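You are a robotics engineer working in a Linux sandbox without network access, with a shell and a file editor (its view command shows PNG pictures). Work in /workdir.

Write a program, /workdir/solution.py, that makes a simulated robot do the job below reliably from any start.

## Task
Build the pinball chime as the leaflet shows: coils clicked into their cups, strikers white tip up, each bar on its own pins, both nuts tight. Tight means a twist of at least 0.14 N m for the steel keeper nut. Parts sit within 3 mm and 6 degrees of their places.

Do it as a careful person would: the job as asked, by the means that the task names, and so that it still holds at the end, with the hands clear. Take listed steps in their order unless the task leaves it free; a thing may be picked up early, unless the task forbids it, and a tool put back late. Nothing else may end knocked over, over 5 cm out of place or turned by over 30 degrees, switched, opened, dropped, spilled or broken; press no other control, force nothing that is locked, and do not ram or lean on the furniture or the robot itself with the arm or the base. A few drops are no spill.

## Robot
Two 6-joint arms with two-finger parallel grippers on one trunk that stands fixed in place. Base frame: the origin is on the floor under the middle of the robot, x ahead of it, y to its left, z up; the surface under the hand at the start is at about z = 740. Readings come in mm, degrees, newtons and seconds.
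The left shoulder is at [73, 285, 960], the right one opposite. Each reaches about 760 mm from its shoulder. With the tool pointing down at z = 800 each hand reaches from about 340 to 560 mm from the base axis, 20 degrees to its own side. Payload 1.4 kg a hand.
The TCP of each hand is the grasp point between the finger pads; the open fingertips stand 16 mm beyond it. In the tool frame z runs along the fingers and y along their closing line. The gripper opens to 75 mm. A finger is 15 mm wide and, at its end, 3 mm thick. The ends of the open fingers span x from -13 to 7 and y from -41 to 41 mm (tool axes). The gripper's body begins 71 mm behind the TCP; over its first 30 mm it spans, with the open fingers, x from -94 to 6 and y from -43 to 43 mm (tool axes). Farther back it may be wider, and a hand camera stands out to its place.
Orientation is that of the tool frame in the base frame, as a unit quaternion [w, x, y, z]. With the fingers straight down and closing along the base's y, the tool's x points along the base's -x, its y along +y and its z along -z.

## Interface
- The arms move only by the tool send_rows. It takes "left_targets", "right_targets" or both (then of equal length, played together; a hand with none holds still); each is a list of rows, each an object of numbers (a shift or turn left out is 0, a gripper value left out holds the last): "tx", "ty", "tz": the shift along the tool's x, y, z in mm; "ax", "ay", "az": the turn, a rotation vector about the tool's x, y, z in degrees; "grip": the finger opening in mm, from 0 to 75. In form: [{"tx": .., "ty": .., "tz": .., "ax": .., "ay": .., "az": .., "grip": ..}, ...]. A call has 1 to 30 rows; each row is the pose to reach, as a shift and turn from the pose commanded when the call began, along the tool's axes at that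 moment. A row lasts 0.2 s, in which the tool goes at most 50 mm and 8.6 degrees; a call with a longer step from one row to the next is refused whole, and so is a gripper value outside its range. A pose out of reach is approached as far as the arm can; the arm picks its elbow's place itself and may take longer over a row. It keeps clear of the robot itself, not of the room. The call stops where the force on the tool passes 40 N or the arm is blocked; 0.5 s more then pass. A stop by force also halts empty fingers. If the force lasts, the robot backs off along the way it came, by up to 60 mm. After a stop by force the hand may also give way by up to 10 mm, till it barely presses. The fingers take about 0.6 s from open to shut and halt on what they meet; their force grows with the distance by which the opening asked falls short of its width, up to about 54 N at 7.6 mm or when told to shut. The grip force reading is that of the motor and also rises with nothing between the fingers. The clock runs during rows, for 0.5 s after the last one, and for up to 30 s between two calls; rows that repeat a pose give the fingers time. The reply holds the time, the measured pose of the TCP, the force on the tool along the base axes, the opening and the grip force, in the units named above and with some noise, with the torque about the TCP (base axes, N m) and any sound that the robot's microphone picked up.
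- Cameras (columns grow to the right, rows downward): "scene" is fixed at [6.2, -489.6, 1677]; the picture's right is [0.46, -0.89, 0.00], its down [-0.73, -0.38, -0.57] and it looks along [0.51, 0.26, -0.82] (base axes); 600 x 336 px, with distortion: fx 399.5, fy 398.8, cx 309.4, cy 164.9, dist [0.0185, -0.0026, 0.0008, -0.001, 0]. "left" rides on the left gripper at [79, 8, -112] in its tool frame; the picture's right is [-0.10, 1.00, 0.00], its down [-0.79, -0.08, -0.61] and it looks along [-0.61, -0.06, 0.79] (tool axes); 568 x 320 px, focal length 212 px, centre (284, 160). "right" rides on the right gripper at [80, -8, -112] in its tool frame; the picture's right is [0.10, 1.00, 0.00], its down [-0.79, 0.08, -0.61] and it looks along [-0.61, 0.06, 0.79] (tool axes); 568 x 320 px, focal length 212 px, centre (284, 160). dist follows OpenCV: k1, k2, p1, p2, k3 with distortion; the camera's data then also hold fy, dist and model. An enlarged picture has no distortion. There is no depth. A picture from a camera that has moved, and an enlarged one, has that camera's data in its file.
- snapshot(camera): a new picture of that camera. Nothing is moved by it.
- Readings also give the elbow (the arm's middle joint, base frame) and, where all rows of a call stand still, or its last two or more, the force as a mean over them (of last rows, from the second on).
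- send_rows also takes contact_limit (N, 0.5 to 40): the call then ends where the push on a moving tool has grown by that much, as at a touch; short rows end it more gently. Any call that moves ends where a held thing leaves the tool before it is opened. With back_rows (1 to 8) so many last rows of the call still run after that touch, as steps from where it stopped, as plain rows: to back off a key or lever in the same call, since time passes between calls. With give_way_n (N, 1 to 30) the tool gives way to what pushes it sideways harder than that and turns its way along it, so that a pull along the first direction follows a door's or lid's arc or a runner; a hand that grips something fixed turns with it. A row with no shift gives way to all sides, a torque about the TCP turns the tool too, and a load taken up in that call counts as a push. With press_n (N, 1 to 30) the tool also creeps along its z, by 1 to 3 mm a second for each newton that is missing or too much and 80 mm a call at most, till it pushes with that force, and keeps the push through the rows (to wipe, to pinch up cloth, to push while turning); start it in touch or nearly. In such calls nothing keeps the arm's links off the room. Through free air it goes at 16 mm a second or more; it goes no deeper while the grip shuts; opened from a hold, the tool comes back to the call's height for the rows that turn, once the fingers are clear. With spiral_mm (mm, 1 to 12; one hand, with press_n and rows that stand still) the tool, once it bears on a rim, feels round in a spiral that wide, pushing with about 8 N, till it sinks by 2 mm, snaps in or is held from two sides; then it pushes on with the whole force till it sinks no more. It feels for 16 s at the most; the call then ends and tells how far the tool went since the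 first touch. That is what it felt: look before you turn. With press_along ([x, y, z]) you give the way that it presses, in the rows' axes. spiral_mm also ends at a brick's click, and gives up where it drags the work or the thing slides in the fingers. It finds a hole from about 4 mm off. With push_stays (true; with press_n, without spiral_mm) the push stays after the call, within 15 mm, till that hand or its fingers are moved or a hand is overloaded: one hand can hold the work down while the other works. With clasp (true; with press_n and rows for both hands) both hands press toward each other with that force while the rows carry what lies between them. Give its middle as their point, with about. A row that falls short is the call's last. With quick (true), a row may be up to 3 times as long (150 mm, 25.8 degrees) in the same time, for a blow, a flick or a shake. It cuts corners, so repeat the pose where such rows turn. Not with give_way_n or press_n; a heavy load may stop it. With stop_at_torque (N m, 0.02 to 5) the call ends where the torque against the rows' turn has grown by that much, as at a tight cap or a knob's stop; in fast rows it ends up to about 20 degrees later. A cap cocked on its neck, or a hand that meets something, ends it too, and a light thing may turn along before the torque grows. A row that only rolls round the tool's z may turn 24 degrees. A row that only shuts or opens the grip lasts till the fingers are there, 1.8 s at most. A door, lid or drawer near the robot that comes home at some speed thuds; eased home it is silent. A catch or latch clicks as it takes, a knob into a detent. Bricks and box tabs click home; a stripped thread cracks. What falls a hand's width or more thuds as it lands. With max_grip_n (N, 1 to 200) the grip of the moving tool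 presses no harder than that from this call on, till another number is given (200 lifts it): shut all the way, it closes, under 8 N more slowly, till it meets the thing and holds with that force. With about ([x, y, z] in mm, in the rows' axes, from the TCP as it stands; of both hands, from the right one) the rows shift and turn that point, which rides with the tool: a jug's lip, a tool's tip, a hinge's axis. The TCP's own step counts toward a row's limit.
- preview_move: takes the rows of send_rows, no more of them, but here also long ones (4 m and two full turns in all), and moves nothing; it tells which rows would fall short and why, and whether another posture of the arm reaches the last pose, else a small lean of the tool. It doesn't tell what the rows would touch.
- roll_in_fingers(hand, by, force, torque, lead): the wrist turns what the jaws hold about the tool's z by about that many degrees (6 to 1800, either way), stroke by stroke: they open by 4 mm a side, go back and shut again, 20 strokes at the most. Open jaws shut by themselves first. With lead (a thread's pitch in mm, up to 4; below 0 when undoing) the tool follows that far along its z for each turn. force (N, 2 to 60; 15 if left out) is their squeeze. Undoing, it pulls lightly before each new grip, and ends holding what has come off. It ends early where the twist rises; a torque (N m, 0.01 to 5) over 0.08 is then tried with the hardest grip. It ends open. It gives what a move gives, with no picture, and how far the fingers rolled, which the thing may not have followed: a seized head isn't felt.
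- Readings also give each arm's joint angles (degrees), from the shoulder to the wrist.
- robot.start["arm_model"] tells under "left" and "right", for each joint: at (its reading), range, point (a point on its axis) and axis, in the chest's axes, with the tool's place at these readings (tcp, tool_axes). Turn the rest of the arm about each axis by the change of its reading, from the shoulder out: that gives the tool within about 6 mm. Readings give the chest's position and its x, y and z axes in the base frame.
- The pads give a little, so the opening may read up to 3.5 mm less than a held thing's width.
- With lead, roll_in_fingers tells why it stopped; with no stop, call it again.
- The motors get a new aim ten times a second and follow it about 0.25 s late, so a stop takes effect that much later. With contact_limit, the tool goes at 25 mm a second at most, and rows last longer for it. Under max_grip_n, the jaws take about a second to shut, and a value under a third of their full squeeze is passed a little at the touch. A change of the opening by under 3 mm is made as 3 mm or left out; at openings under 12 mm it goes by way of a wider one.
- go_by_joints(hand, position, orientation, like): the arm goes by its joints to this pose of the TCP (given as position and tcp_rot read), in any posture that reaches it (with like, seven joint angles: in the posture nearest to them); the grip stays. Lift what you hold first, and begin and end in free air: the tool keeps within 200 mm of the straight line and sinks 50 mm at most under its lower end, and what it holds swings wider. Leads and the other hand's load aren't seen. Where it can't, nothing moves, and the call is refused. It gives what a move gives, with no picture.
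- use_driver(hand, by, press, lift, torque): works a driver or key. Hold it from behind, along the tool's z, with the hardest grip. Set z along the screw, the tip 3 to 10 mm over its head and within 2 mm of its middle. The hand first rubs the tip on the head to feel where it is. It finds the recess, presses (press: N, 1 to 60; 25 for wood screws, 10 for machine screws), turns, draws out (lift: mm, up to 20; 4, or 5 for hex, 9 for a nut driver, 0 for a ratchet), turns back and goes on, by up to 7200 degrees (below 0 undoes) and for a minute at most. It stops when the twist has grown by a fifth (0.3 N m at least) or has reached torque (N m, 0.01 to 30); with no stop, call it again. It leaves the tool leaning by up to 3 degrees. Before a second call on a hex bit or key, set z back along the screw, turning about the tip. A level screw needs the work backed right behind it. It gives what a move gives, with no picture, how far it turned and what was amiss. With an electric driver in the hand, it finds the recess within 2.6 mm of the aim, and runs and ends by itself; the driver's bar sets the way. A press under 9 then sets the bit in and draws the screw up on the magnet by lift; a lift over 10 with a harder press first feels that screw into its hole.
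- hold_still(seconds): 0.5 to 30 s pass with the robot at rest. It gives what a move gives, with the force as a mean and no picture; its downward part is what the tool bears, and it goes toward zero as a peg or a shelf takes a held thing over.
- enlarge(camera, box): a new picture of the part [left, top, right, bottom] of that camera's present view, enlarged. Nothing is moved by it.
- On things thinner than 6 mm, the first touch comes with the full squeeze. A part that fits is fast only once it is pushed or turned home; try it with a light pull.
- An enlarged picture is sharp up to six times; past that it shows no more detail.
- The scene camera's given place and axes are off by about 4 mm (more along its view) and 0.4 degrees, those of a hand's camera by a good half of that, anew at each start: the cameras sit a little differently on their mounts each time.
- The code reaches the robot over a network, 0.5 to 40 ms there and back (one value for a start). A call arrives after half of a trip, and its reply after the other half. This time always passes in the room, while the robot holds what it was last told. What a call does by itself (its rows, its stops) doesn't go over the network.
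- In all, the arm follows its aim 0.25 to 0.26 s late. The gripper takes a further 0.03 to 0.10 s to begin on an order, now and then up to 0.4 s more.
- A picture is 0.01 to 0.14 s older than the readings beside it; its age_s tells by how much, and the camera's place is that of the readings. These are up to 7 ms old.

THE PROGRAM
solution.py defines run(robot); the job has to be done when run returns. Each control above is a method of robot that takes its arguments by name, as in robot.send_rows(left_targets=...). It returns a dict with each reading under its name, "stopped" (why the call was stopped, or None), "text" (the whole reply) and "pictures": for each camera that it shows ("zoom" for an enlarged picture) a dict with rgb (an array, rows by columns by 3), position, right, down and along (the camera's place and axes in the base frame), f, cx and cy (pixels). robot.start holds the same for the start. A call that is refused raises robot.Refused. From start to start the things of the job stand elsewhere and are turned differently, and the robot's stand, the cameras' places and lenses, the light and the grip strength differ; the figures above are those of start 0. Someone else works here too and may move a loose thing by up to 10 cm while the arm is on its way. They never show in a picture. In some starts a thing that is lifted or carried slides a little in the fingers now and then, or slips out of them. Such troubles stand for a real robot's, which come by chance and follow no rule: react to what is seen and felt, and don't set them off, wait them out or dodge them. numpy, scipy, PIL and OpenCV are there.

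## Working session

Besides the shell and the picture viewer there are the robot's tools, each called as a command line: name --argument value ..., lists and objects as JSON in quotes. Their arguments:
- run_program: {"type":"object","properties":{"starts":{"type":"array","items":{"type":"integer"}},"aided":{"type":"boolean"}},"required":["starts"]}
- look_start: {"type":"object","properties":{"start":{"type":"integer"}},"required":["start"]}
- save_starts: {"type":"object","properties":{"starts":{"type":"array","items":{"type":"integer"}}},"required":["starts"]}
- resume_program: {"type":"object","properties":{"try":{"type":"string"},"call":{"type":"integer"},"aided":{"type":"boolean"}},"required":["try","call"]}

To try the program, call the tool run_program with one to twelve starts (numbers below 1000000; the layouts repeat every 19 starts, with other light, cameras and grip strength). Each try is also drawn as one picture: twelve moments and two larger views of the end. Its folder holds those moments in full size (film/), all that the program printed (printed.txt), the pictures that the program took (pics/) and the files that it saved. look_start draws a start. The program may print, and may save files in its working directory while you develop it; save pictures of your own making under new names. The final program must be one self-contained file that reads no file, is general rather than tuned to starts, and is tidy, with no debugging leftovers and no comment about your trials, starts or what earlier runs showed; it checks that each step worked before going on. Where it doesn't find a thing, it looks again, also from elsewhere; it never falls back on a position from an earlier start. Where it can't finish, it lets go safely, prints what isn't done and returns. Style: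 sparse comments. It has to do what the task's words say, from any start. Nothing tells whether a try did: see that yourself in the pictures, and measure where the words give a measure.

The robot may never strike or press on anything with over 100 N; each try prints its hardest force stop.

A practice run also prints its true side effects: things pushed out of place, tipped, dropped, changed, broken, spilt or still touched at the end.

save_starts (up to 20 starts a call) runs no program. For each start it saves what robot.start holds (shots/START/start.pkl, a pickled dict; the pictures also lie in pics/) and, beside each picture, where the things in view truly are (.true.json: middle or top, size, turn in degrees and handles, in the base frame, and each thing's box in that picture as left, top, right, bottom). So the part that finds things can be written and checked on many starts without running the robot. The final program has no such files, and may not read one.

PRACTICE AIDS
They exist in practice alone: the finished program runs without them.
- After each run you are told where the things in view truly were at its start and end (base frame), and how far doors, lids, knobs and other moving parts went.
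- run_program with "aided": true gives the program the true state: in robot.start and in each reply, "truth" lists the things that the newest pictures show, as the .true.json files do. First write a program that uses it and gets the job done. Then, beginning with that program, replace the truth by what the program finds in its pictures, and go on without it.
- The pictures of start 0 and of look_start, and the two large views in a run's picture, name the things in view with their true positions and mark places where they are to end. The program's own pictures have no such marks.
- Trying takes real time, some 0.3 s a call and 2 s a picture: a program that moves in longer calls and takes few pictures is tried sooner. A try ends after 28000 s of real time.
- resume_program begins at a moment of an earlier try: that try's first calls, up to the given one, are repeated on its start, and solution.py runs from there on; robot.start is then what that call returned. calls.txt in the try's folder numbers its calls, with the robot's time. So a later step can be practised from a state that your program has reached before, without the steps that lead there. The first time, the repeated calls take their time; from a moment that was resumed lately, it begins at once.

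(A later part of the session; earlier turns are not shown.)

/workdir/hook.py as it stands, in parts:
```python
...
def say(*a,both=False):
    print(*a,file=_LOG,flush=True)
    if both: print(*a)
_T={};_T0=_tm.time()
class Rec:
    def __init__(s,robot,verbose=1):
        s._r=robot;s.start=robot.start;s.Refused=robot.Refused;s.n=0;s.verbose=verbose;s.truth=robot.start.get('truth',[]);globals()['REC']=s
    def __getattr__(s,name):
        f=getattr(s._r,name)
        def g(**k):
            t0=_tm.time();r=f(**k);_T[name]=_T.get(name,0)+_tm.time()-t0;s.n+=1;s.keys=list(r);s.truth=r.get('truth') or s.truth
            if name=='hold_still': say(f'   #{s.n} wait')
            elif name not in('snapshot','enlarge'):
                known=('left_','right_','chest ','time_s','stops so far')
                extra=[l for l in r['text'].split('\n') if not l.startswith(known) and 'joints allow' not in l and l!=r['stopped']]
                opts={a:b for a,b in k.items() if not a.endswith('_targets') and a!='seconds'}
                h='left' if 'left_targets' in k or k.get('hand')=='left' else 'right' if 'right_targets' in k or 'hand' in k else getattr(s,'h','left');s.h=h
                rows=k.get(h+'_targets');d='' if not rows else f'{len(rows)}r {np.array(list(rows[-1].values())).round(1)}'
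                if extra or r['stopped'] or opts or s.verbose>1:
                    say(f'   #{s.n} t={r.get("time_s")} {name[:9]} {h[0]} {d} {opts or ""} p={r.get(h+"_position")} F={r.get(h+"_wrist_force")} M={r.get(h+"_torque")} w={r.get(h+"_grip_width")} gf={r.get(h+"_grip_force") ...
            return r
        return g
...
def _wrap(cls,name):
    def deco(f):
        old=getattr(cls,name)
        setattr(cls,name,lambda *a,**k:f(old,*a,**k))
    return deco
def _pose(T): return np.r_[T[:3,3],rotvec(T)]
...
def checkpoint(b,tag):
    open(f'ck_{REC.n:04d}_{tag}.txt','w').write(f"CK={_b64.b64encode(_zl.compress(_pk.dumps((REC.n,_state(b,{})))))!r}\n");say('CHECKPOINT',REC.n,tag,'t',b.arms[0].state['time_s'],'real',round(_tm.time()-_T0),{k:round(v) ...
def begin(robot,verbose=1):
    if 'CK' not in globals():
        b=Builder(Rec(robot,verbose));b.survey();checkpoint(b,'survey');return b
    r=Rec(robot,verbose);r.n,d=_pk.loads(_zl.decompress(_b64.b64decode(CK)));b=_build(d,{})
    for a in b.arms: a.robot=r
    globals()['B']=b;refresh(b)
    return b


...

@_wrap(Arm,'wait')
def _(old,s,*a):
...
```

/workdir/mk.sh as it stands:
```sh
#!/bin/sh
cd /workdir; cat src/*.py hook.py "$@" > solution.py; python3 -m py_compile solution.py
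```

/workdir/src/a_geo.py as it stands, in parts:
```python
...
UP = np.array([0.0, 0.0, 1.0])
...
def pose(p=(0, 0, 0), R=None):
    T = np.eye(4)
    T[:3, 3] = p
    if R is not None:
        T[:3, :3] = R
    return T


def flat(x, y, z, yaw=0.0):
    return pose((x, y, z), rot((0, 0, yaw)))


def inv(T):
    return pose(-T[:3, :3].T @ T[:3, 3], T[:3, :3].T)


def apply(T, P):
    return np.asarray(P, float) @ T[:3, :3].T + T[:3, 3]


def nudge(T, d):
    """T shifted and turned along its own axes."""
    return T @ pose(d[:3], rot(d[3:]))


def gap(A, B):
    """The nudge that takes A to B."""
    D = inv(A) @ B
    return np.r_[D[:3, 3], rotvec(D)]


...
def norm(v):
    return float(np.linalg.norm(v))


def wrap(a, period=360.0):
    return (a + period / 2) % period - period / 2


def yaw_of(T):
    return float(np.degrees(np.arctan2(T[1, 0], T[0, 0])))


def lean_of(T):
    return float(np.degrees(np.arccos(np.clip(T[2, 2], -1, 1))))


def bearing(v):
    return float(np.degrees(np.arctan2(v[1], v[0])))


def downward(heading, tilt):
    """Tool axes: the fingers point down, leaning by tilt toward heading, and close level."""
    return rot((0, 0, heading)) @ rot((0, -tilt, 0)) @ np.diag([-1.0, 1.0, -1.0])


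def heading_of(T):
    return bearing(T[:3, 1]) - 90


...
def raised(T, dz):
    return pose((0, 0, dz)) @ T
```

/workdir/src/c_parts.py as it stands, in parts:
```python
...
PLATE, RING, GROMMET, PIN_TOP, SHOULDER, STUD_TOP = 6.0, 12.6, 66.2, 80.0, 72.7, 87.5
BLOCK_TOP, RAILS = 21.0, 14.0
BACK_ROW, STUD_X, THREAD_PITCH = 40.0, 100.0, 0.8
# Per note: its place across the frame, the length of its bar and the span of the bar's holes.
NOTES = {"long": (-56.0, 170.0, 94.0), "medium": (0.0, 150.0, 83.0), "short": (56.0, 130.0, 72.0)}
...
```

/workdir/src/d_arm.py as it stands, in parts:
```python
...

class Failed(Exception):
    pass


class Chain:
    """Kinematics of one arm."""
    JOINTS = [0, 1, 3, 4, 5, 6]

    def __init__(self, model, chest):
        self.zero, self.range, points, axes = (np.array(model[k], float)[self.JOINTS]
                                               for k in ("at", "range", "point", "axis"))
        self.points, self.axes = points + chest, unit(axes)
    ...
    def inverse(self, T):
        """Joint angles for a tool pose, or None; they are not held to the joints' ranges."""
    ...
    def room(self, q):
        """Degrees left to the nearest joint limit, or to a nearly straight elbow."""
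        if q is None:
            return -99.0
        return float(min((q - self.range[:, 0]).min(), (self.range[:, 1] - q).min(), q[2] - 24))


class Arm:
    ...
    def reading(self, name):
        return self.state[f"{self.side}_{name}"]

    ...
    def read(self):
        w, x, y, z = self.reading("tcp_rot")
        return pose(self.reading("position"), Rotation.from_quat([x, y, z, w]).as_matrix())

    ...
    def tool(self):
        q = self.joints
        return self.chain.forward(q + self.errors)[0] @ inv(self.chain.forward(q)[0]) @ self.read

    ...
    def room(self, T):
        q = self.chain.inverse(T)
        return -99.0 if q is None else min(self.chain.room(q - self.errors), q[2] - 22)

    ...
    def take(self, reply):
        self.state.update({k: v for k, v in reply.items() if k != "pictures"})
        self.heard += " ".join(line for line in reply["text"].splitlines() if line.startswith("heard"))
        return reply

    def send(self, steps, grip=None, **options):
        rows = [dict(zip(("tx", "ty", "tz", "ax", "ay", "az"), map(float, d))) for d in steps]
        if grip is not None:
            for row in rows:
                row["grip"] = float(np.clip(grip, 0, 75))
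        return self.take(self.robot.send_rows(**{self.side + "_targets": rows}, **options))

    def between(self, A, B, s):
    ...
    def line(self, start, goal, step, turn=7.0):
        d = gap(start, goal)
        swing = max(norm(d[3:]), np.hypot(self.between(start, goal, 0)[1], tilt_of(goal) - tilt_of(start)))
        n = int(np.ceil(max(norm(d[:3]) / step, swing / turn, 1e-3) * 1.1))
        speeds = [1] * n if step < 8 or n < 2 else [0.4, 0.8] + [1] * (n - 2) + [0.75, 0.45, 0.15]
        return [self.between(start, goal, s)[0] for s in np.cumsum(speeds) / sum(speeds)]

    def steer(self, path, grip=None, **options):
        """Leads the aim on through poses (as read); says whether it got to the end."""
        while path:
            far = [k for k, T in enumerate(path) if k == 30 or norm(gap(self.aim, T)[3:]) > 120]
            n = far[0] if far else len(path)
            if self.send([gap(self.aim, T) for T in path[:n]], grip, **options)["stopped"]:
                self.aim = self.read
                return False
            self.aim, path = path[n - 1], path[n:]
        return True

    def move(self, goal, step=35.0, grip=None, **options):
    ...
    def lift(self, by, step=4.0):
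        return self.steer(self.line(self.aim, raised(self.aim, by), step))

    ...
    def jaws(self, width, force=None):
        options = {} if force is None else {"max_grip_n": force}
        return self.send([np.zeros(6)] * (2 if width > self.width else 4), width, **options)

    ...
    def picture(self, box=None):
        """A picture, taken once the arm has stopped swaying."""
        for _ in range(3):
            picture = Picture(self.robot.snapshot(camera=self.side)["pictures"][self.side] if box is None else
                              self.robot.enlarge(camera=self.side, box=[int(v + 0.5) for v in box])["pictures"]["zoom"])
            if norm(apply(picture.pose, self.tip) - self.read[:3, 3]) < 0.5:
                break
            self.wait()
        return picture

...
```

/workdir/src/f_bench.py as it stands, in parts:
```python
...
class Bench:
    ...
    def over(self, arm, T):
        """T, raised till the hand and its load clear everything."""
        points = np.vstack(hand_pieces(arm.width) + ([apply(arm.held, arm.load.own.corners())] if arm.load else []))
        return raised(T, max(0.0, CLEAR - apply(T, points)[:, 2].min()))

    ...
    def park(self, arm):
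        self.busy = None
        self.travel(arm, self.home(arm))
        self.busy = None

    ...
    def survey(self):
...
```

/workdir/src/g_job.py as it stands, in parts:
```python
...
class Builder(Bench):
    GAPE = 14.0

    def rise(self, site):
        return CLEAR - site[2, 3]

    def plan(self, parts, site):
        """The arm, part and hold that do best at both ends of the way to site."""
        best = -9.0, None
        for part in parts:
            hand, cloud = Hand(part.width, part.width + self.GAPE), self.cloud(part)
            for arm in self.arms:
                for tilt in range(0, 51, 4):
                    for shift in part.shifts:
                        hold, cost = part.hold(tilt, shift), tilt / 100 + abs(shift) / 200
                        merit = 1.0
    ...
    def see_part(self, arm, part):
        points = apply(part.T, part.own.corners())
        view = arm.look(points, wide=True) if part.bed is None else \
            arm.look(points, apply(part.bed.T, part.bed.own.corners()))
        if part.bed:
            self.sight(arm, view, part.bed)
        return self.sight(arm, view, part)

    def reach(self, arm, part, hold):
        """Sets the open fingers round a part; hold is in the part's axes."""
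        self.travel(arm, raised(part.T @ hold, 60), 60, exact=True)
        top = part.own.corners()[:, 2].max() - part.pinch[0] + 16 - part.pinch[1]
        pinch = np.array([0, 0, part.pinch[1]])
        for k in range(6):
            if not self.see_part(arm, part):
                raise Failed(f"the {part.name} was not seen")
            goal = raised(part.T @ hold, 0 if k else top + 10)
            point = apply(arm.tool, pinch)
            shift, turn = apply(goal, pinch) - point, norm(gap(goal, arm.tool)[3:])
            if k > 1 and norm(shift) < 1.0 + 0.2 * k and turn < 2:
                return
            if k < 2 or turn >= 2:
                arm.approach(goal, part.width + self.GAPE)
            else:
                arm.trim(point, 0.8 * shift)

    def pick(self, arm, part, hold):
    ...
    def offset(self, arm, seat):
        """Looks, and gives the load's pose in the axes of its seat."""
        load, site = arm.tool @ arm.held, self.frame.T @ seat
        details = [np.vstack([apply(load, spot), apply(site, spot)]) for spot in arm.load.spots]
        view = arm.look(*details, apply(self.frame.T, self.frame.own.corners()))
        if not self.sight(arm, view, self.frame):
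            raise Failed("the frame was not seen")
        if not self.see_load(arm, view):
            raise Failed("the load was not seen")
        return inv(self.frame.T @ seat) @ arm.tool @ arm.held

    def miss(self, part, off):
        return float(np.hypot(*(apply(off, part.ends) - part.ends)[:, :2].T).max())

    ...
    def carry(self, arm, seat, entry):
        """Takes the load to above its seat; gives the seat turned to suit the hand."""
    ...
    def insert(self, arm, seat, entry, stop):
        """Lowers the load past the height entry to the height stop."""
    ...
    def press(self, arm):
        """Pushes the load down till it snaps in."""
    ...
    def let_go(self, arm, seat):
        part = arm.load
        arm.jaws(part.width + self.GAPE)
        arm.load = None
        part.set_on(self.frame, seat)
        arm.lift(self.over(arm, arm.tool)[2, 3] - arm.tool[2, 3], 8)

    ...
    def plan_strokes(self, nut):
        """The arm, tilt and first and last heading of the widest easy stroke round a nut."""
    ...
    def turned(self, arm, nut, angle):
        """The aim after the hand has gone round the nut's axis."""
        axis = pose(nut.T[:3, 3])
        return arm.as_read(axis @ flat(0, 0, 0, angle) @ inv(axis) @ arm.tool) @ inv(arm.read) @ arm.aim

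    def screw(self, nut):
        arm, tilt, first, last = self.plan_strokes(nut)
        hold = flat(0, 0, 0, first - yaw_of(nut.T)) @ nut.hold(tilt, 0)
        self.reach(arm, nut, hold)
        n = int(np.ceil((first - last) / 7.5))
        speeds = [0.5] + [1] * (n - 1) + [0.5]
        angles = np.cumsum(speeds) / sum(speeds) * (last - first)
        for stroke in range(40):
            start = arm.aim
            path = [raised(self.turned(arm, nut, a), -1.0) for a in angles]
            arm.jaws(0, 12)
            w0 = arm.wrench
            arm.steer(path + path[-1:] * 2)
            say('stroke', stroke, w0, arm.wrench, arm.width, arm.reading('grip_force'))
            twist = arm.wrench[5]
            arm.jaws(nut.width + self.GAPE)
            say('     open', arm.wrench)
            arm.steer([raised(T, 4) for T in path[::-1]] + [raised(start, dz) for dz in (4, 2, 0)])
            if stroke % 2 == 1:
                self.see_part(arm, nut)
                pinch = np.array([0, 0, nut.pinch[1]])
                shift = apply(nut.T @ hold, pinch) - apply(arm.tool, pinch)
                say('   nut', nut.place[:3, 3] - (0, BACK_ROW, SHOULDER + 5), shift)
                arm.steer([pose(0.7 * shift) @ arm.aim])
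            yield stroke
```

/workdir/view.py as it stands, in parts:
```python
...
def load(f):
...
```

```bash
cd /workdir && cat > q1.py <<'E'
from dev import *
import json
for s in range(19):
    st=pickle.load(open(f'shots/{s}/start.pkl','rb'))
    th=json.load(open(glob.glob(f'shots/{s}/pics/*scene.true.json')[0]))['things']
    fr=[t for t in th if t['name']=='chime frame']
    if s==0: print(st['arm_model']['left']['range'], st['arm_model']['left']['point'],st['arm_model']['left']['axis'],st['arm_model']['left']['tcp'])
    if not fr: print(s,'no frame');continue
    fr=fr[0];F=flat(*fr['centre'][:2],740,fr['yaw'])
    out=[]
    for x in(-100,100):
        p=apply(F,(x,40,SHOULDER+5+9.5+12+3))
        o=[]
        for side in('left','right'):
            c=Chain(st['arm_model'][side],np.array(st['chest position']))
            q=c.inverse(pose(p,downward(bearing(p-c.base),0)))
            o.append((side[0],round(norm((p-c.base)[:2])),None if q is None else (round(c.room(q)),q.round()[1:4])))
        out.append(max(o,key=lambda v:-99 if v[2] is None else v[2][0]))
    print(s,out)
E
python3 q1.py
```

```text
[[-148.0, 173.0], [-88.0, 118.0], [0.0, 0.0], [2.0, 175.0], [-88.0, 88.0], [2.0, 178.0], [-118.0, 118.0]] [[60.0, 300.0, -40.9], [73.0, 284.8, 0.0], [73.0, 284.8, 0.0], [153.0, 190.9, 233.4], [316.6, -0.8, 243.8], [342.4, -31.0, 169.9], [316.9, -1.0, 134.5]] [[0.0, 0.0, -1.0], [0.7608, 0.649, 0.0], [0.0, 0.0, 0.0], [0.7608, 0.649, 0.0], [0.7608, 0.649, 0.0], [0.649, -0.7608, 0.0038], [-0.0045, 0.0012, 1.0]] [273.5, -1.1, 3.3]
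0 [('l', 761, None), ('r', 459, (13, array([61., 44., 75.])))]
1 [('l', 441, (19, array([54., 56., 69.]))), ('l', 563, None)]
2 [('l', 468, (9, array([66., 35., 79.]))), ('l', 575, None)]
3 [('l', 468, (9, array([65., 35., 79.]))), ('l', 575, None)]
4 [('l', 468, (9, array([66., 35., 79.]))), ('l', 575, None)]
5 [('l', 492, None), ('l', 561, None)]
6 [('l', 472, (7, array([68., 31., 81.]))), ('l', 571, None)]
7 [('l', 438, (20, array([53., 58., 68.]))), ('l', 580, None)]
8 [('l', 473, (5, array([69., 29., 82.]))), ('l', 576, None)]
9 [('l', 441, (19, array([54., 56., 69.]))), ('l', 563, None)]
10 [('l', 410, (26, array([46., 72., 62.]))), ('l', 558, None)]
11 [('l', 468, (9, array([65., 36., 79.]))), ('l', 575, None)]
12 [('l', 441, (19, array([54., 56., 69.]))), ('l', 563, None)]
13 [('l', 465, (10, array([64., 39., 78.]))), ('l', 562, None)]
14 [('l', 468, (9, array([66., 35., 79.]))), ('l', 575, None)]
15 [('l', 463, (11, array([63., 40., 77.]))), ('l', 565, None)]
16 [('l', 451, (16, array([58., 50., 72.]))), ('l', 564, None)]
17 [('l', 465, (10, array([64., 39., 78.]))), ('l', 574, None)]
18 [('l', 441, (19, array([54., 57., 69.]))), ('l', 563, None)]
```

View /workdir/runs/022_start7/film.png

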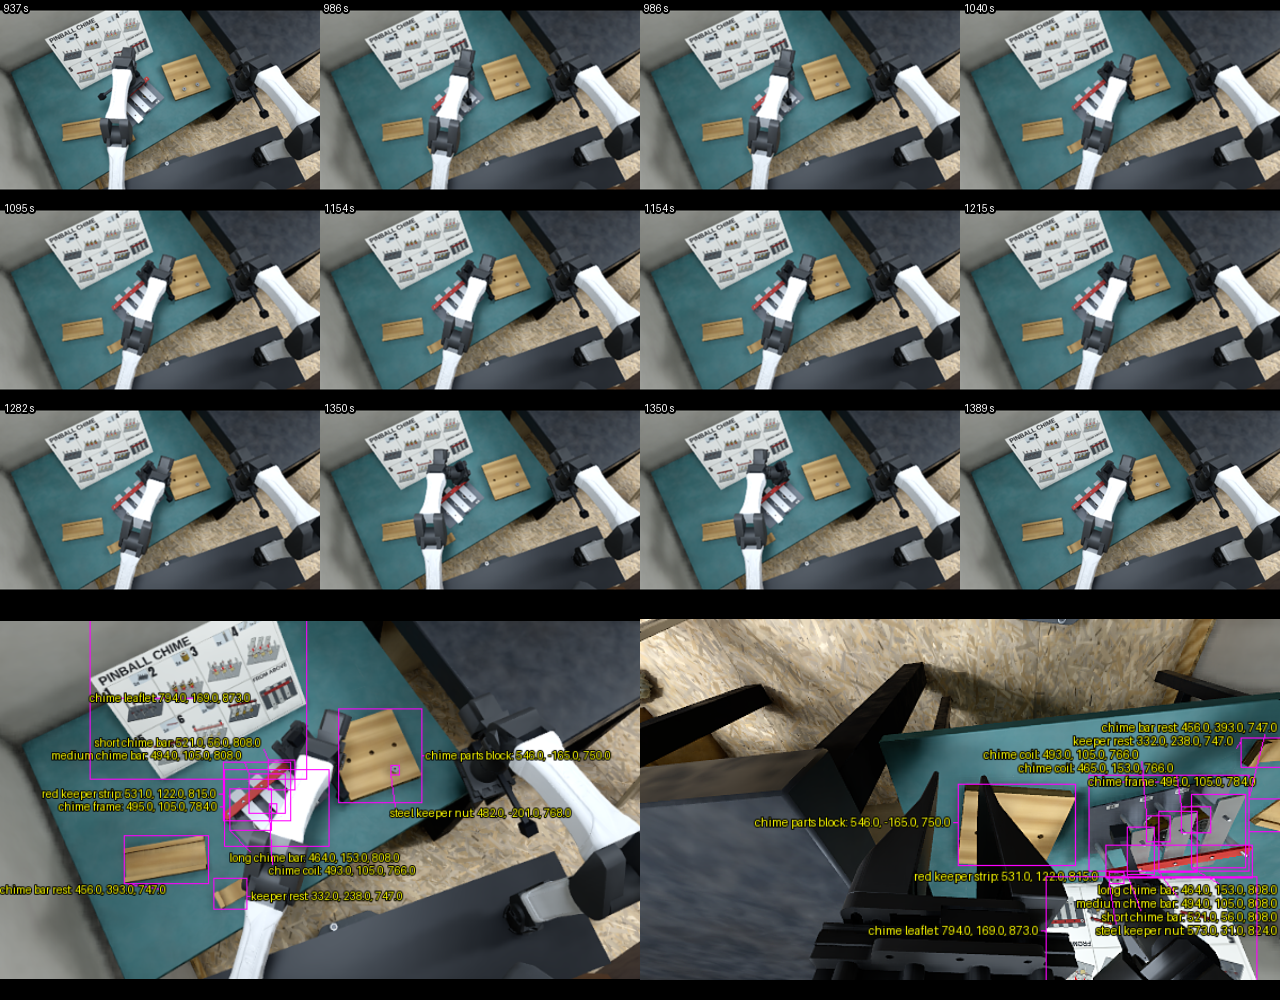

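```bash
cd /workdir && cat > e11.py <<'E'
def tr(name,near):
    t=[t for t in REC.truth if name in t['name']]
    if not t: return None
    t=min(t,key=lambda t:norm(np.array(t['centre'])-near));return {k:v for k,v in t.items() if k not in('name','size','box','foot_top_z')}
def twist(arm,nut):
    w=arm.wrench;return w[5]+np.cross(arm.tool[:3,3]-nut.T[:3,3],w[:3])[2]/1000
def run(robot):
    b=begin(robot,1)
    try:
        nut=[n for n in b.nuts if n.bed is b.frame][0]
        arm,tilt,first,last=b.plan_strokes(nut)
        hold = flat(0, 0, 0, first - yaw_of(nut.T)) @ nut.hold(tilt, 0)
        n = int(np.ceil((first - last) / 8))
        speeds = [0.5] + [1] * (n - 1) + [0.5]
        angles = np.cumsum(speeds) / sum(speeds) * (last - first)
        def look():
            b.see_part(arm, nut)
            pinch = np.array([0, 0, nut.pinch[1]])
            shift = apply(nut.T @ hold, pinch) - apply(arm.tool, pinch)
            say('   nut', nut.place[:3, 3] - (0, BACK_ROW, SHOULDER + 5), shift,tr('nut',nut.T[:3,3]),tr('frame',nut.T[:3,3]))
            arm.steer([pose(0.7 * shift) @ arm.aim])
        look()
        for stroke in range(4):
            start = arm.aim
            path = [raised(b.turned(arm, nut, a), -1.0) for a in angles]
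            arm.steer([start]+path,0,max_grip_n=10)
            say('stroke', stroke, arm.wrench, twist(arm,nut), arm.width, arm.reading('grip_force'),tr('nut',nut.T[:3,3]))
            arm.steer([arm.aim]+[raised(T, 4) for T in path[::-1]] + [raised(start, dz) for dz in (4, 2, 0)],nut.width+b.GAPE)
            look()
        checkpoint(b,'seated')
        start=arm.aim
        path=[b.turned(arm,nut,-a) for a in np.arange(2,61,2.)]
        arm.steer([start]*3,0,max_grip_n=60)
        h0=heading_of(arm.tool)
        for k,T in enumerate(path):
            arm.steer([T])
            if k%2: arm.picture()
            say('twist',2*k+2,round(wrap(heading_of(arm.tool)-h0),1),arm.wrench,round(twist(arm,nut),3),arm.width,arm.reading('grip_force'),arm.heard,tr('nut',nut.T[:3,3]),tr('frame',nut.T[:3,3]))
            if arm.heard or twist(arm,nut)>0.8: break
        arm.jaws(nut.width+b.GAPE);say(arm.wrench);b.see_part(arm,nut)
    except Exception: say(_tb.format_exc(),both=True)
E
./mk.sh runs/022*/ck_1314* e11.py; tail -3 runs/022*/calls.txt | cut -c1-200; sed -n 1312,1316p runs/022*/calls.txt | cut -c1-200
```

```text
1389 1387.2 s enlarge
1390 1387.2 s enlarge
1391 1389.5 s send_rows
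1312 1239.7 s hold_still
1313 1239.7 s enlarge
1314 1242.1 s send_rows
1315 1244.5 s send_rows
1316 1248.2 s send_rows
```

resume_program --try "022_start7" --call 1314 --aided true

```text
start 7: the program ran to its end; ended at 1330 s after 95 calls; force stops 0; side effects: none; picture: runs/023_start7/film.png
truly, at the start (base frame, mm): chime frame middle [495.0, 105.0, 784.0], turned -65.0 degrees; chime striker middle [545.0, -103.0, 773.0], turned -89.0 degrees; long chime bar middle [446.0, 328.0, 756.0], turned -100.0 degrees; chime striker middle [546.0, -165.0, 773.0], turned -89.0 degrees; medium chime bar middle [467.0, 458.0, 756.0], turned -100.0 degrees; chime striker middle [547.0, -227.0, 773.0], turned -89.0 degrees; short chime bar middle [456.0, 393.0, 756.0], turned -100.0 degrees; red keeper strip middle [332.0, 238.0, 756.0], turned -78.0 degrees; chime coil middle [613.0, -100.0, 781.0], turned -89.0 degrees; chime coil middle [614.0, -164.0, 781.0], turned -89.0 degrees; chime coil middle [615.0, -228.0, 781.0], turned -89.0 degrees; steel keeper nut middle [481.0, -131.0, 768.0], turned -89.0 degrees; steel keeper nut middle [482.0, -201.0, 768.0], turned -89.0 degrees; keeper rest middle [332.0, 238.0, 747.0], turned 12.0 degrees; chime bar rest middle [456.0, 393.0, 747.0], turned -100.0 degrees; chime parts block middle [546.0, -165.0, 750.0], turned -89.0 degrees
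truly, at the end (base frame, mm): chime frame middle [495.0, 105.0, 784.0], turned -65.0 degrees; long chime bar middle [465.0, 153.0, 808.0], turned -65.0 degrees; medium chime bar middle [494.0, 105.0, 808.0], turned -65.0 degrees; chime striker middle [522.0, 56.0, 774.0], turned -49.0 degrees; short chime bar middle [521.0, 56.0, 808.0], turned -65.0 degrees; red keeper strip middle [530.0, 122.0, 815.0], turned -66.0 degrees; chime coil middle [465.0, 153.0, 766.0], turned -80.0 degrees; chime coil middle [493.0, 105.0, 766.0], turned -80.0 degrees; chime coil middle [522.0, 56.0, 766.0], turned -69.0 degrees; steel keeper nut middle [573.0, 31.0, 824.0], turned -101.0 degrees; steel keeper nut middle [482.0, -201.0, 768.0], turned -89.0 degrees; chime parts block middle [546.0, -165.0, 750.0], turned -89.0 degrees; chime leaflet middle [794.0, 169.0, 873.0], turned -78.0 degrees; keeper rest middle [332.0, 238.0, 747.0], turned 12.0 degrees; chime bar rest middle [456.0, 393.0, 747.0], turned -100.0 degrees
```

```bash
cd /workdir; grep -v "sees \| load " runs/023*/log.txt | sed "s/'centre': //g; s/  */ /g; s/'tilt': //g" | cut -c1-230
```

```text
 #1315 wait
 moved [-0.2 0.3 -0.3] [-0.08 0.24 -0.25]
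 #1317 wait
 moved [0. 0. 0.] [ 272.27 302.34 -144.07]
 nut [100. 0.96 0.8 ] [1.42 0.46 1.58] {[573.0, 31.0, 825.0], 'yaw': -161.0, 0} {[495.0, 105.0, 784.0], 'yaw': -65.0, 0}
 #1322 t=1251.8 send_rows l 17r [-10.5 5.3 10. 89.4 -2. 80. 0. ] {'max_grip_n': 10} p=[573.6, 36.1, 840.2] F=[-6.8, 1.9, 0.1] M=[-0.02, -0.08, 0.03] w=18.9 gf=12.1 
stroke 0 [-6.8 1.9 0.1 -0.02 -0.08 0.03] 0.08746575556872711 18.9 12.1 {[573.0, 31.0, 825.0], 'yaw': 79.0, 0}
 nut [100.04 0.7 0.72] [-0.26 -0.35 -1.78] {[573.0, 31.0, 825.0], 'yaw': 79.0, 0} {[495.0, 105.0, 784.0], 'yaw': -65.0, 0}
 #1327 t=1263.5 send_rows l 16r [-10. 5.8 9.5 86.5 -1.9 77.4 0. ] {'max_grip_n': 10} p=[573.9, 36.5, 836.7] F=[-7.8, 1.2, 0.7] M=[0.03, -0.03, 0.08] w=19.2 gf=7.4 
 #1328 t=1264.3 send_rows l 1r [-0.1 0.8 0.2 3. -0.1 2.6 0. ] {'max_grip_n': 10} p=[574.1, 35.6, 836.8] F=[-4.7, 0.9, -0.9] M=[0.04, 0.0, 0.05] w=19.2 gf=7.2 
stroke 1 [-4.7 0.9 -0.9 0.04 0. 0.05] 0.08932999072423946 19.2 7.2 {[573.0, 31.0, 824.0], 'yaw': -40.0, 0}
 nut [100.04 0.32 0.03] [-1. 0.31 -1.38] {[573.0, 31.0, 824.0], 'yaw': -40.0, 0} {[495.0, 105.0, 784.0], 'yaw': -65.0, 0}
 #1334 t=1276.6 send_rows l 16r [-10.2 5.1 9.6 86.5 -2. 77.3 0. ] {'max_grip_n': 10} p=[572.2, 39.7, 836.6] F=[-8.2, 2.6, 0.6] M=[0.06, -0.14, 0.12] w=19.3 gf=9.8 
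 #1335 t=1277.3 send_rows l 1r [-0.2 0.8 0.2 3. -0.1 2.6 0. ] {'max_grip_n': 10} p=[572.9, 39.7, 836.6] F=[-9.9, 2.6, 1.0] M=[0.09, -0.1, 0.17] w=19.3 gf=10.0 
stroke 2 [-9.9 2.6 1. 0.09 -0.1 0.17] 0.2936760876458733 19.3 10.0 {[573.0, 31.0, 824.0], 'yaw': -95.0, 0}
 nut [99.97 0.97 -0.08] [ 0.56 0.04 -0.52] {[573.0, 31.0, 824.0], 'yaw': -95.0, 0} {[495.0, 105.0, 784.0], 'yaw': -65.0, 0}
 #1341 t=1289.7 send_rows l 16r [-10.1 4.6 9.4 86.5 -2. 77.3 0. ] {'max_grip_n': 10} p=[573.1, 32.5, 837.7] F=[-8.9, 2.3, 0.4] M=[0.06, -0.12, 0.14] w=19.1 gf=10.1 
 #1342 t=1290.5 send_rows l 1r [-0.2 0.8 0.2 3. -0.1 2.6 0. ] {'max_grip_n': 10} p=[574.2, 33.5, 837.6] F=[-3.0, 0.9, -1.0] M=[-0.01, 0.02, 0.06] w=19.2 gf=11.0 
stroke 3 [-3. 0.9 -1. -0.01 0.02 0.06] 0.08065869598737314 19.2 11.0 {[573.0, 31.0, 824.0], 'yaw': -95.0, 0}
 nut [99.97 0.94 -0.06] [ 0.7 0.03 -0.4 ] {[573.0, 31.0, 824.0], 'yaw': -95.0, 0} {[495.0, 105.0, 784.0], 'yaw': -65.0, 0}
CHECKPOINT 1347 seated t 1298.0 real 275 {'hold_still': 1, 'snapshot': 1, 'enlarge': 3, 'send_rows': 40}
 #1348 t=1299.6 send_rows l 3r [0. 0. 0. 0. 0. 0. 0.] {'max_grip_n': 60} p=[564.7, 23.0, 837.5] F=[-1.1, 0.8, -1.1] M=[0.13, 0.02, 0.08] w=18.6 gf=58.5 
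twist 2 -1.2 [ 2.2 -2.8 0. 0.05 -0.07 0.12] 0.152 18.6 59.3 {[573.0, 31.0, 824.0], 'yaw': -95.0, 0} {[495.0, 105.0, 784.0], 'yaw': -65.0, 0}
twist 4 -2.4 [-0.5 0. 1. -0.06 -0.07 0.18] 0.178 18.6 58.9 {[573.0, 31.0, 824.0], 'yaw': -95.0, 0} {[495.0, 105.0, 784.0], 'yaw': -65.0, 0}
twist 6 -4.5 [-0.2 -3.2 0.8 0. -0.09 0.21] 0.23 18.8 58.5 {[573.0, 31.0, 824.0], 'yaw': -96.0, 0} {[495.0, 105.0, 784.0], 'yaw': -65.0, 0}
 #1355 wait
 moved [-0.1 0. -0.2] [-0.03 0.36 -0.61]
 #1357 wait
 moved [-0.1 0. 0. ] [-0.09 0.23 -0.66]
twist 8 -6.7 [ 0.5 -0.9 1.5 -0.13 -0.09 0.11] 0.117 18.8 59.0 {[573.0, 31.0, 824.0], 'yaw': -96.0, 0} {[495.0, 105.0, 784.0], 'yaw': -65.0, 0}
twist 10 -8.4 [ 1.1 -1.6 0.5 0. -0.07 0.16] 0.172 18.8 59.0 {[573.0, 31.0, 824.0], 'yaw': -96.0, 0} {[495.0, 105.0, 784.0], 'yaw': -65.0, 0}
twist 12 -10.6 [ 1.1 -2.3 1.6 -0.03 -0.02 0.16] 0.176 18.8 58.8 {[573.0, 31.0, 824.0], 'yaw': -96.0, 0} {[495.0, 105.0, 784.0], 'yaw': -65.0, 0}
twist 14 -12.5 [ 1.9 -2.5 0.9 -0.06 -0.07 0.14] 0.158 18.8 59.1 {[573.0, 31.0, 824.0], 'yaw': -96.0, 0} {[495.0, 105.0, 784.0], 'yaw': -65.0, 0}
 #1365 wait
 moved [-0.1 0.1 -0.3] [-0.06 0.18 -0.47]
twist 16 -14.5 [ 1.6 -1.4 1.7 -0.07 -0.12 0.07] 0.08 18.6 58.5 {[573.0, 31.0, 824.0], 'yaw': -96.0, 0} {[495.0, 105.0, 784.0], 'yaw': -65.0, 0}
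twist 18 -16.9 [ 0.9 -2.4 0.6 0.07 -0.08 0.13] 0.145 18.4 58.6 {[573.0, 31.0, 824.0], 'yaw': -96.0, 0} {[495.0, 105.0, 784.0], 'yaw': -65.0, 0}
twist 20 -18.9 [ 3.9 -3.2 0.7 0.05 0.12 0.17] 0.193 18.4 58.8 {[573.0, 31.0, 824.0], 'yaw': -96.0, 0} {[495.0, 105.0, 784.0], 'yaw': -65.0, 0}
twist 22 -20.8 [ 6.5 -3.3 -0.5 0.09 0.12 0.24] 0.279 18.4 59.5 {[573.0, 31.0, 824.0], 'yaw': -96.0, 0} {[495.0, 105.0, 784.0], 'yaw': -65.0, 0}
twist 24 -22.7 [ 1.7 -1.2 -0.1 -0.07 0.08 0.17] 0.178 18.3 59.1 {[573.0, 31.0, 824.0], 'yaw': -97.0, 0} {[495.0, 105.0, 784.0], 'yaw': -65.0, 0}
twist 26 -24.3 [ 3.4 -3.9 0.3 0.15 0. 0.35] 0.37 18.3 58.8 {[573.0, 31.0, 824.0], 'yaw': -97.0, 0} {[495.0, 105.0, 784.0], 'yaw': -65.0, 0}
 #1376 wait
 moved [-0.3 -0.4 0.1] [ 0.22 -0.04 -0.48]
twist 28 -26.1 [ 0.7 -1.3 0.9 -0.02 -0.02 0.27] 0.277 18.3 58.9 {[573.0, 31.0, 824.0], 'yaw': -97.0, 0} {[495.0, 105.0, 784.0], 'yaw': -65.0, 0}
twist 30 -27.9 [ 3.3 -2.3 0.6 0.02 0.22 0.3 ] 0.311 18.4 59.3 {[573.0, 31.0, 824.0], 'yaw': -97.0, 0} {[495.0, 105.0, 784.0], 'yaw': -65.0, 0}
twist 32 -29.6 [ 5.6 -5.2 -0.2 0.14 0.19 0.44] 0.462 18.4 59.0 {[573.0, 31.0, 824.0], 'yaw': -98.0, 0} {[495.0, 105.0, 784.0], 'yaw': -65.0, 0}
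twist 34 -31.7 [-4.3 0.8 0.9 -0.01 -0.11 0.4 ] 0.401 18.4 59.1 {[573.0, 31.0, 824.0], 'yaw': -99.0, 0} {[495.0, 105.0, 784.0], 'yaw': -65.0, 0}
twist 36 -33.4 [ 0.2 -1.4 1.1 0.03 0.1 0.36] 0.366 18.4 59.2 {[573.0, 31.0, 824.0], 'yaw': -99.0, 0} {[495.0, 105.0, 784.0], 'yaw': -65.0, 0}
twist 38 -36.0 [ 0.9 -2.2 -0.1 0.01 -0.01 0.35] 0.358 18.6 58.9 {[573.0, 31.0, 824.0], 'yaw': -100.0, 0} {[495.0, 105.0, 784.0], 'yaw': -65.0, 0}
twist 40 -37.7 [ 0.1 -2. 4. 0.07 0.1 0.49] 0.497 18.8 58.6 {[573.0, 31.0, 824.0], 'yaw': -100.0, 0} {[495.0, 105.0, 784.0], 'yaw': -65.0, 0}
twist 42 -39.7 [ 1. -1.2 0.7 0.06 0.03 0.29] 0.293 18.8 59.2 {[573.0, 31.0, 824.0], 'yaw': -100.0, 0} {[495.0, 105.0, 784.0], 'yaw': -65.0, 0}
twist 44 -41.8 [-0.5 -0.7 -0.1 0.05 0. 0.36] 0.363 18.8 59.3 {[573.0, 31.0, 824.0], 'yaw': -100.0, 0} {[495.0, 105.0, 784.0], 'yaw': -65.0, 0}
twist 46 -43.9 [ 0.2 -1.6 2. -0.02 -0.04 0.23] 0.236 18.8 58.5 {[573.0, 31.0, 824.0], 'yaw': -100.0, 0} {[495.0, 105.0, 784.0], 'yaw': -65.0, 0}
 #1393 wait
 moved [-0.1 -0.1 0. ] [ 0.01 -0.13 -0.51]
 #1395 wait
 moved [0. 0. 0.] [ 0.04 -0.01 -0.53]
 #1397 wait
 moved [ 0. -0.1 0. ] [ 0.1 -0.03 -0.5 ]
twist 48 -46.7 [ 0.9 -0.9 0.2 -0.04 -0.09 0.18] 0.182 18.8 58.8 {[573.0, 31.0, 824.0], 'yaw': -100.0, 0} {[495.0, 105.0, 784.0], 'yaw': -65.0, 0}
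twist 50 -48.7 [ 2.6 -2.3 0.1 0.08 -0.01 0.21] 0.214 18.6 58.6 {[573.0, 31.0, 824.0], 'yaw': -101.0, 0} {[495.0, 105.0, 784.0], 'yaw': -65.0, 0}
twist 52 -50.6 [ 0.6 -1.1 0.8 -0.07 -0.03 0.14] 0.142 18.4 58.4 {[573.0, 31.0, 824.0], 'yaw': -101.0, 0} {[495.0, 105.0, 784.0], 'yaw': -65.0, 0}
twist 54 -52.5 [ 2.2 -1.7 1.8 -0.01 0.13 0.2 ] 0.2 18.4 58.2 {[573.0, 31.0, 824.0], 'yaw': -101.0, 0} {[495.0, 105.0, 784.0], 'yaw': -65.0, 0}
twist 56 -54.5 [ 0.5 -0.7 0.9 0. -0.01 0.15] 0.151 18.4 59.1 {[573.0, 31.0, 824.0], 'yaw': -101.0, 0} {[495.0, 105.0, 784.0], 'yaw': -65.0, 0}
twist 58 -56.6 [-0.8 -1.6 1.3 0.11 -0.03 0.28] 0.286 18.3 59.2 {[573.0, 31.0, 824.0], 'yaw': -101.0, 0} {[495.0, 105.0, 784.0], 'yaw': -65.0, 0}
twist 60 -58.5 [-1.6 0.3 1.1 0.15 -0.09 0.37] 0.374 18.3 59.3 {[573.0, 31.0, 824.0], 'yaw': -101.0, 0} {[495.0, 105.0, 784.0], 'yaw': -65.0, 0}
[ 0.9 -1. 0.3 -0.03 -0.06 0.03]
```

```bash
cd /workdir && python3 - <<'E'
import re
p='src/d_arm.py';s=open(p).read()
s=s.replace('''class Failed(Exception):
    pass
''','''class Failed(Exception):
    pass


class Lost(Failed):
    """A thing is not where it was thought to be."""

    def __init__(self, thing):
        super().__init__(f"the {thing.name} was lost from sight")
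        self.thing = thing
''')
s=s.replace('''        return self.take(self.robot.send_rows(**{self.side + "_targets": rows}, **options))
''','''        reply = self.take(self.robot.send_rows(**{self.side + "_targets": rows}, **options))
        self.aim = self.read if reply["stopped"] else nudge(self.aim, steps[-1])
        if self.load and self.width < self.load.width / 2:
            raise Lost(self.load)
        return reply
''')
s=s.replace('''        while path:
            far = [k for k, T in enumerate(path) if k == 30 or norm(gap(self.aim, T)[3:]) > 120]
            n = far[0] if far else len(path)
            if self.send([gap(self.aim, T) for T in path[:n]], grip, **options)["stopped"]:
                self.aim = self.read
                return False
            self.aim, path = path[n - 1], path[n:]
        return True
''','''        rows = []
        for A, B in zip([self.aim] + path, path):
            d = gap(A, B)
            n = int(max(norm(d[:3]) / 45, norm(d[3:]) / 8.3)) + 1
            rows += [nudge(A, d * (k + 1) / n) for k in range(n)]
        while rows:
            steps = np.array([gap(self.aim, T) for T in rows[:30]])
            far = np.linalg.norm(np.diff(steps[:, 3:], axis=0), axis=1) > 8.5
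            n = 1 + int(np.argmax(np.r_[far, True]))
            if self.send(steps[:n], grip, **options)["stopped"]:
                return False
            rows = rows[n:]
        return True
''')
s=s.replace("- self.read[:3, 3]) < 0.5:","- self.read[:3, 3]) < 0.9:")
open(p,'w').write(s)

p='src/g_job.py';s=open(p).read()
s=s[:s.index("    def screw(self, nut):")]
s=s.replace('''raise Failed(f"the {part.name} was not seen")''','raise Lost(part)')
s=s.replace('''raise Failed("the frame was not seen")''','raise Lost(self.frame)')
s=s.replace('''raise Failed("the load was not seen")''','raise Lost(arm.load)')
s=s.replace('''        arm.jaws(part.width + self.GAPE)
        arm.load = None
''','''        arm.load = None
        arm.jaws(part.width + self.GAPE)
''')
s+='''    def stray(self, arm, nut):
        """Looks, and gives the shift that would centre the open fingers on a nut."""
        if not self.see_part(arm, nut):
            raise Lost(nut)
        return apply(nut.T, nut.pinch[0] * UP) - apply(arm.tool, nut.pinch[1] * UP)

    def twist(self, arm, nut):
        """The torque with which a nut resists being done up."""
        wrench = arm.wrench
        return wrench[5] + np.cross(arm.tool[:3, 3] - nut.T[:3, 3], wrench[:3])[2] / 1000

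    def wring(self, arm, nut, path, enough):
        """A stroke with the hardest grip, in steps; gives the twist that two steps reached, and the way gone."""
        twists = [0.0]
        arm.jaws(0, 200)
        for k in range(1, len(path)):
            arm.steer(arm.line(arm.aim, path[k], 4, 4) + [path[k]] * 2)
            twists = sorted(twists + [self.twist(arm, nut)])
            if twists[-2] > enough:
                break
        return twists[-2], path[:k + 1]

    def screw(self, nut):
        """Runs a nut down its stud with light strokes, then tightens it; gives the twist beyond the arm's friction."""
        arm, tilt, first, last = self.plan_strokes(nut)
        self.reach(arm, nut, flat(0, 0, 0, first - yaw_of(nut.T)) @ nut.hold(tilt, 0))
        n = int(np.ceil((first - last) / 8))
        shares = np.r_[0, (np.arange(n) + 0.5) / n, 1]
        arc = [self.turned(arm, nut, s * (last - first)) for s in shares]
        shifts, heights, idle, hard = np.array([0 * UP, -UP]), [], [], []
        for _ in range(int(4500 / (first - last))):
            heights.append(nut.place[2, 3] - NUT_SEAT)
            path = whole = [pose((1 - s, s) @ shifts) @ T for s, T in zip(shares, arc)]
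            down = np.mean(heights[-2:]) < 0.45
            if down or len(heights) > 7 and np.mean(heights[-8:-5]) - np.mean(heights[-3:]) < 0.3:
                friction = max(0.05, np.median(idle)) if idle else 0.1
                twist, path = self.wring(arm, nut, path, friction + 1.6 * TIGHT)
                hard.append(twist - friction)
            else:
                arm.steer(path, 0, max_grip_n=10)
                idle.append(self.twist(arm, nut))
            arm.jaws(nut.width + self.GAPE)
            shift = self.stray(arm, nut)
            if hard and (hard[-1] > 1.6 * TIGHT or len(hard) > 4 and max(hard) > TIGHT):
                break
            if path is whole:
                shifts[1] += 0.6 * (shift - UP)
            arm.steer([raised(T, 4) for T in path[::-1]] + [raised(path[0], 2), path[0]])
            shift = 0.6 * self.stray(arm, nut)
            shifts[0] += shift
            arm.steer([pose(shift) @ arm.aim])
        arm.lift(self.over(arm, arm.tool)[2, 3] - arm.tool[2, 3], 8)
        if max(hard, default=0) < TIGHT or nut.place[2, 3] - NUT_SEAT > 1.2:
            raise Failed("the nut did not come down tight")
        return max(hard)

    # ------------------------------------------------------------ the job

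    def steps(self):
        """In the leaflet's order: name, parts that will do, seat, and heights of entry, letting go and rest."""
        cups = {note: (x, BACK_ROW - span / 2) for note, (x, _, span) in NOTES.items()}
        for note, at in cups.items():
            yield f"coil of the {note} bar", self.coils, flat(*at, PLATE), RING - PLATE, 2, 0
        for note, at in cups.items():
            yield f"striker of the {note} bar", self.strikers, flat(*at, PLATE), 40, 10, 0
        for note, at in cups.items():
            yield f"{note} bar", [self.bars[note]], flat(*at, GROMMET), PIN_TOP - GROMMET, 0, 0
        yield "keeper strip", [self.strip], flat(0, BACK_ROW, SHOULDER), STUD_TOP - SHOULDER, 0, 0
        for side, x in (("left", -STUD_X), ("right", STUD_X)):
            yield f"{side} nut", self.nuts, flat(x, BACK_ROW, NUT_SEAT), STUD_TOP - NUT_SEAT, 3.5, 4.4

    def fit(self, parts, seat, entry, stop, rest):
        plan = self.plan([part for part in parts if part not in self.fitted], self.frame.T @ seat)
        if plan is None:
            raise Failed("no hand can take it to its place")
        arm, part, hold = plan
        self.pick(arm, part, hold)
        seat = self.carry(arm, seat, entry)
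        self.insert(arm, seat, entry, stop)
        if part.kind == "coil":
            self.press(arm)
        seat = raised(seat, rest)
        self.let_go(arm, seat)
        if not self.see_part(arm, part):
            raise Lost(part)
        off = inv(seat) @ part.place
        if self.miss(part, off) > 2.5 or abs(off[2, 3]) > 2.8 or lean_of(off) > 5:
            raise Failed(f"the {part.name} does not sit in its place")
        part.place = seat
        self.fitted.append(part)
        return part

    def build(self):
        self.survey()
        for name, *step in self.steps():
            part = self.fit(*step)
            if part.kind == "nut":
                print(f"{name}: tightened with {self.screw(part):.2f} N m")
            self.todo.remove(name)

    def retire(self):
        for arm in self.arms:
            if self.busy is arm:
                self.park(arm)


def run(robot):
    builder = Builder(robot)
    try:
        builder.build()
    except (Failed, robot.Refused) as why:
        print(f"Stopped: {why}. Not done: {', '.join(builder.todo)}.")
    builder.retire()
'''
s=s.replace('''    GAPE = 14.0

''','''    GAPE = 14.0

    def __init__(self, robot):
        super().__init__(robot)
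        self.fitted, self.todo = [], [step[0] for step in self.steps()]

''')
open(p,'w').write(s)
p='src/c_parts.py';s=open(p).read()
s=s.replace("BACK_ROW, STUD_X, THREAD_PITCH = 40.0, 100.0, 0.8","BACK_ROW, STUD_X, NUT_SEAT = 40.0, 100.0, SHOULDER + 5\nTIGHT = 0.14  # N m")
open(p,'w').write(s)

p='hook.py';s=open(p).read()
s=s.replace("s.truth=r.get('truth') or s.truth\n","s.truth=r.get('truth') or s.truth;_watch(s,r)\n")
s=s.replace("class Rec:",'''_SEEN={}
def _watch(s,r):
    for t in r.get('truth') or []:
        c=np.array(t['centre']);old=_SEEN.setdefault(t['name'],[]);v=np.r_[c,t['tilt']*.5]
        if old and min(norm(v-o) for o in old)>5 and 'B' in globals() and not any(a.load and a.load.kind in t['name'] and norm(a.read[:3,3]-c)<110 for a in B.arms):
            say(f'  #{s.n} TRUTH',t['name'],c,t['yaw'],t['tilt']);old.append(v)
        if not old: old.append(v)
class Rec:''')
s=s.replace("s.truth=robot.start.get('truth',[]);","s.truth=robot.start.get('truth',[]);_watch(s,robot.start) if 'B' not in globals() else 0;")
s=s.replace("opts={a:b for a,b in k.items() if not a.endswith('_targets') and a!='seconds'}","opts={a:b for a,b in k.items() if not a.endswith('_targets') and a not in('seconds','max_grip_n')}")
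s=s.replace("b=Builder(Rec(robot,verbose));b.survey()","b=globals()['B']=Builder(Rec(robot,verbose));b.survey()")
s=s[:s.index("@_wrap(Arm,'wait')")]
s+='''
@_wrap(Builder,'stray')
def _(old,s,arm,nut):
    w=arm.wrench;r=old(s,arm,nut);say(f'  #{REC.n} STRAY',r,'z',round(nut.place[2,3]-NUT_SEAT,2));return r
@_wrap(Builder,'twist')
def _(old,s,arm,nut):
    r=old(s,arm,nut);say(f'  #{REC.n} TWIST',round(r,3),arm.wrench[:3],arm.width,arm.reading('grip_force'),[t['yaw'] for t in REC.truth if 'nut' in t['name'] and norm(t['centre']-nut.T[:3,3])<20]);return r
@_wrap(Builder,'plan_strokes')
def _(old,s,nut):
    r=old(s,nut);say(f'#{REC.n} STROKES',r[0].side,r[1],r[2]-r[3]);return r
@_wrap(Builder,'let_go')
def _(old,s,arm,seat):
    s._seat=seat;return old(s,arm,seat)
@_wrap(Builder,'miss')
def _(old,s,part,off):
    if part.bed is s.frame: say(f'  #{REC.n} RESULT',part.name,_pose(off))
    return old(s,part,off)
'''
open(p,'w').write(s)
E
cat > e12.py <<'E'
def run(robot):
    b=begin(robot,1)
    if not hasattr(b,'fitted'): b.fitted=list(b.frame.riders)
    try:
        for k,(name,*step) in enumerate(b.steps()):
            if k<len(b.fitted): continue
            part=b.fit(*step)
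            if part.kind=='nut': say(name,b.screw(part),both=True)
            checkpoint(b,part.kind)
        b.retire();say('DONE',both=True)
    except Exception: say(_tb.format_exc()[-700:],both=True)
E
./mk.sh runs/018*/ck_1110* e12.py
```

```text
(no output)
```

resume_program --try "018_start7" --call 1110 --aided true

```text
start 7: the program ran to its end; ended at 1296 s after 210 calls; force stops 0; side effects: none; picture: runs/024_start7/film.png
truly, at the start (base frame, mm): chime frame middle [495.0, 105.0, 784.0], turned -65.0 degrees; chime striker middle [545.0, -103.0, 773.0], turned -89.0 degrees; long chime bar middle [446.0, 328.0, 756.0], turned -100.0 degrees; chime striker middle [546.0, -165.0, 773.0], turned -89.0 degrees; medium chime bar middle [467.0, 458.0, 756.0], turned -100.0 degrees; chime striker middle [547.0, -227.0, 773.0], turned -89.0 degrees; short chime bar middle [456.0, 393.0, 756.0], turned -100.0 degrees; red keeper strip middle [332.0, 238.0, 756.0], turned -78.0 degrees; chime coil middle [613.0, -100.0, 781.0], turned -89.0 degrees; chime coil middle [614.0, -164.0, 781.0], turned -89.0 degrees; chime coil middle [615.0, -228.0, 781.0], turned -89.0 degrees; steel keeper nut middle [481.0, -131.0, 768.0], turned -89.0 degrees; steel keeper nut middle [482.0, -201.0, 768.0], turned -89.0 degrees; keeper rest middle [332.0, 238.0, 747.0], turned 12.0 degrees; chime bar rest middle [456.0, 393.0, 747.0], turned -100.0 degrees; chime parts block middle [546.0, -165.0, 750.0], turned -89.0 degrees
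truly, at the end (base frame, mm): chime frame middle [494.0, 106.0, 784.0], turned -65.0 degrees; long chime bar middle [464.0, 153.0, 808.0], turned -65.0 degrees; medium chime bar middle [493.0, 105.0, 808.0], turned -65.0 degrees; chime striker middle [522.0, 57.0, 774.0], turned -49.0 degrees; short chime bar middle [521.0, 56.0, 808.0], turned -65.0 degrees; red keeper strip middle [531.0, 123.0, 815.0], turned -65.0 degrees; chime coil middle [464.0, 154.0, 766.0], turned -80.0 degrees; chime coil middle [493.0, 105.0, 766.0], turned -80.0 degrees; chime coil middle [521.0, 57.0, 766.0], turned -69.0 degrees; steel keeper nut middle [488.0, 213.0, 824.0], turned -85.0 degrees; steel keeper nut middle [482.0, -201.0, 768.0], turned -89.0 degrees; keeper rest middle [332.0, 238.0, 747.0], turned 12.0 degrees; chime bar rest middle [456.0, 393.0, 747.0], turned -100.0 degrees; chime leaflet middle [794.0, 169.0, 873.0], turned -78.0 degrees; chime parts block middle [546.0, -165.0, 750.0], turned -89.0 degrees
Traceback (most recent call last):
  File "solution.py", line 1565, in run
    if part.kind=='nut': say(name,b.screw(part),both=True)
                                  ~~~~~~~^^^^^^
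  File "solution.py", line 1356, in screw
    raise Failed("the nut did not come down tight")
<run_path>.Failed: the nut did not come down tight
```

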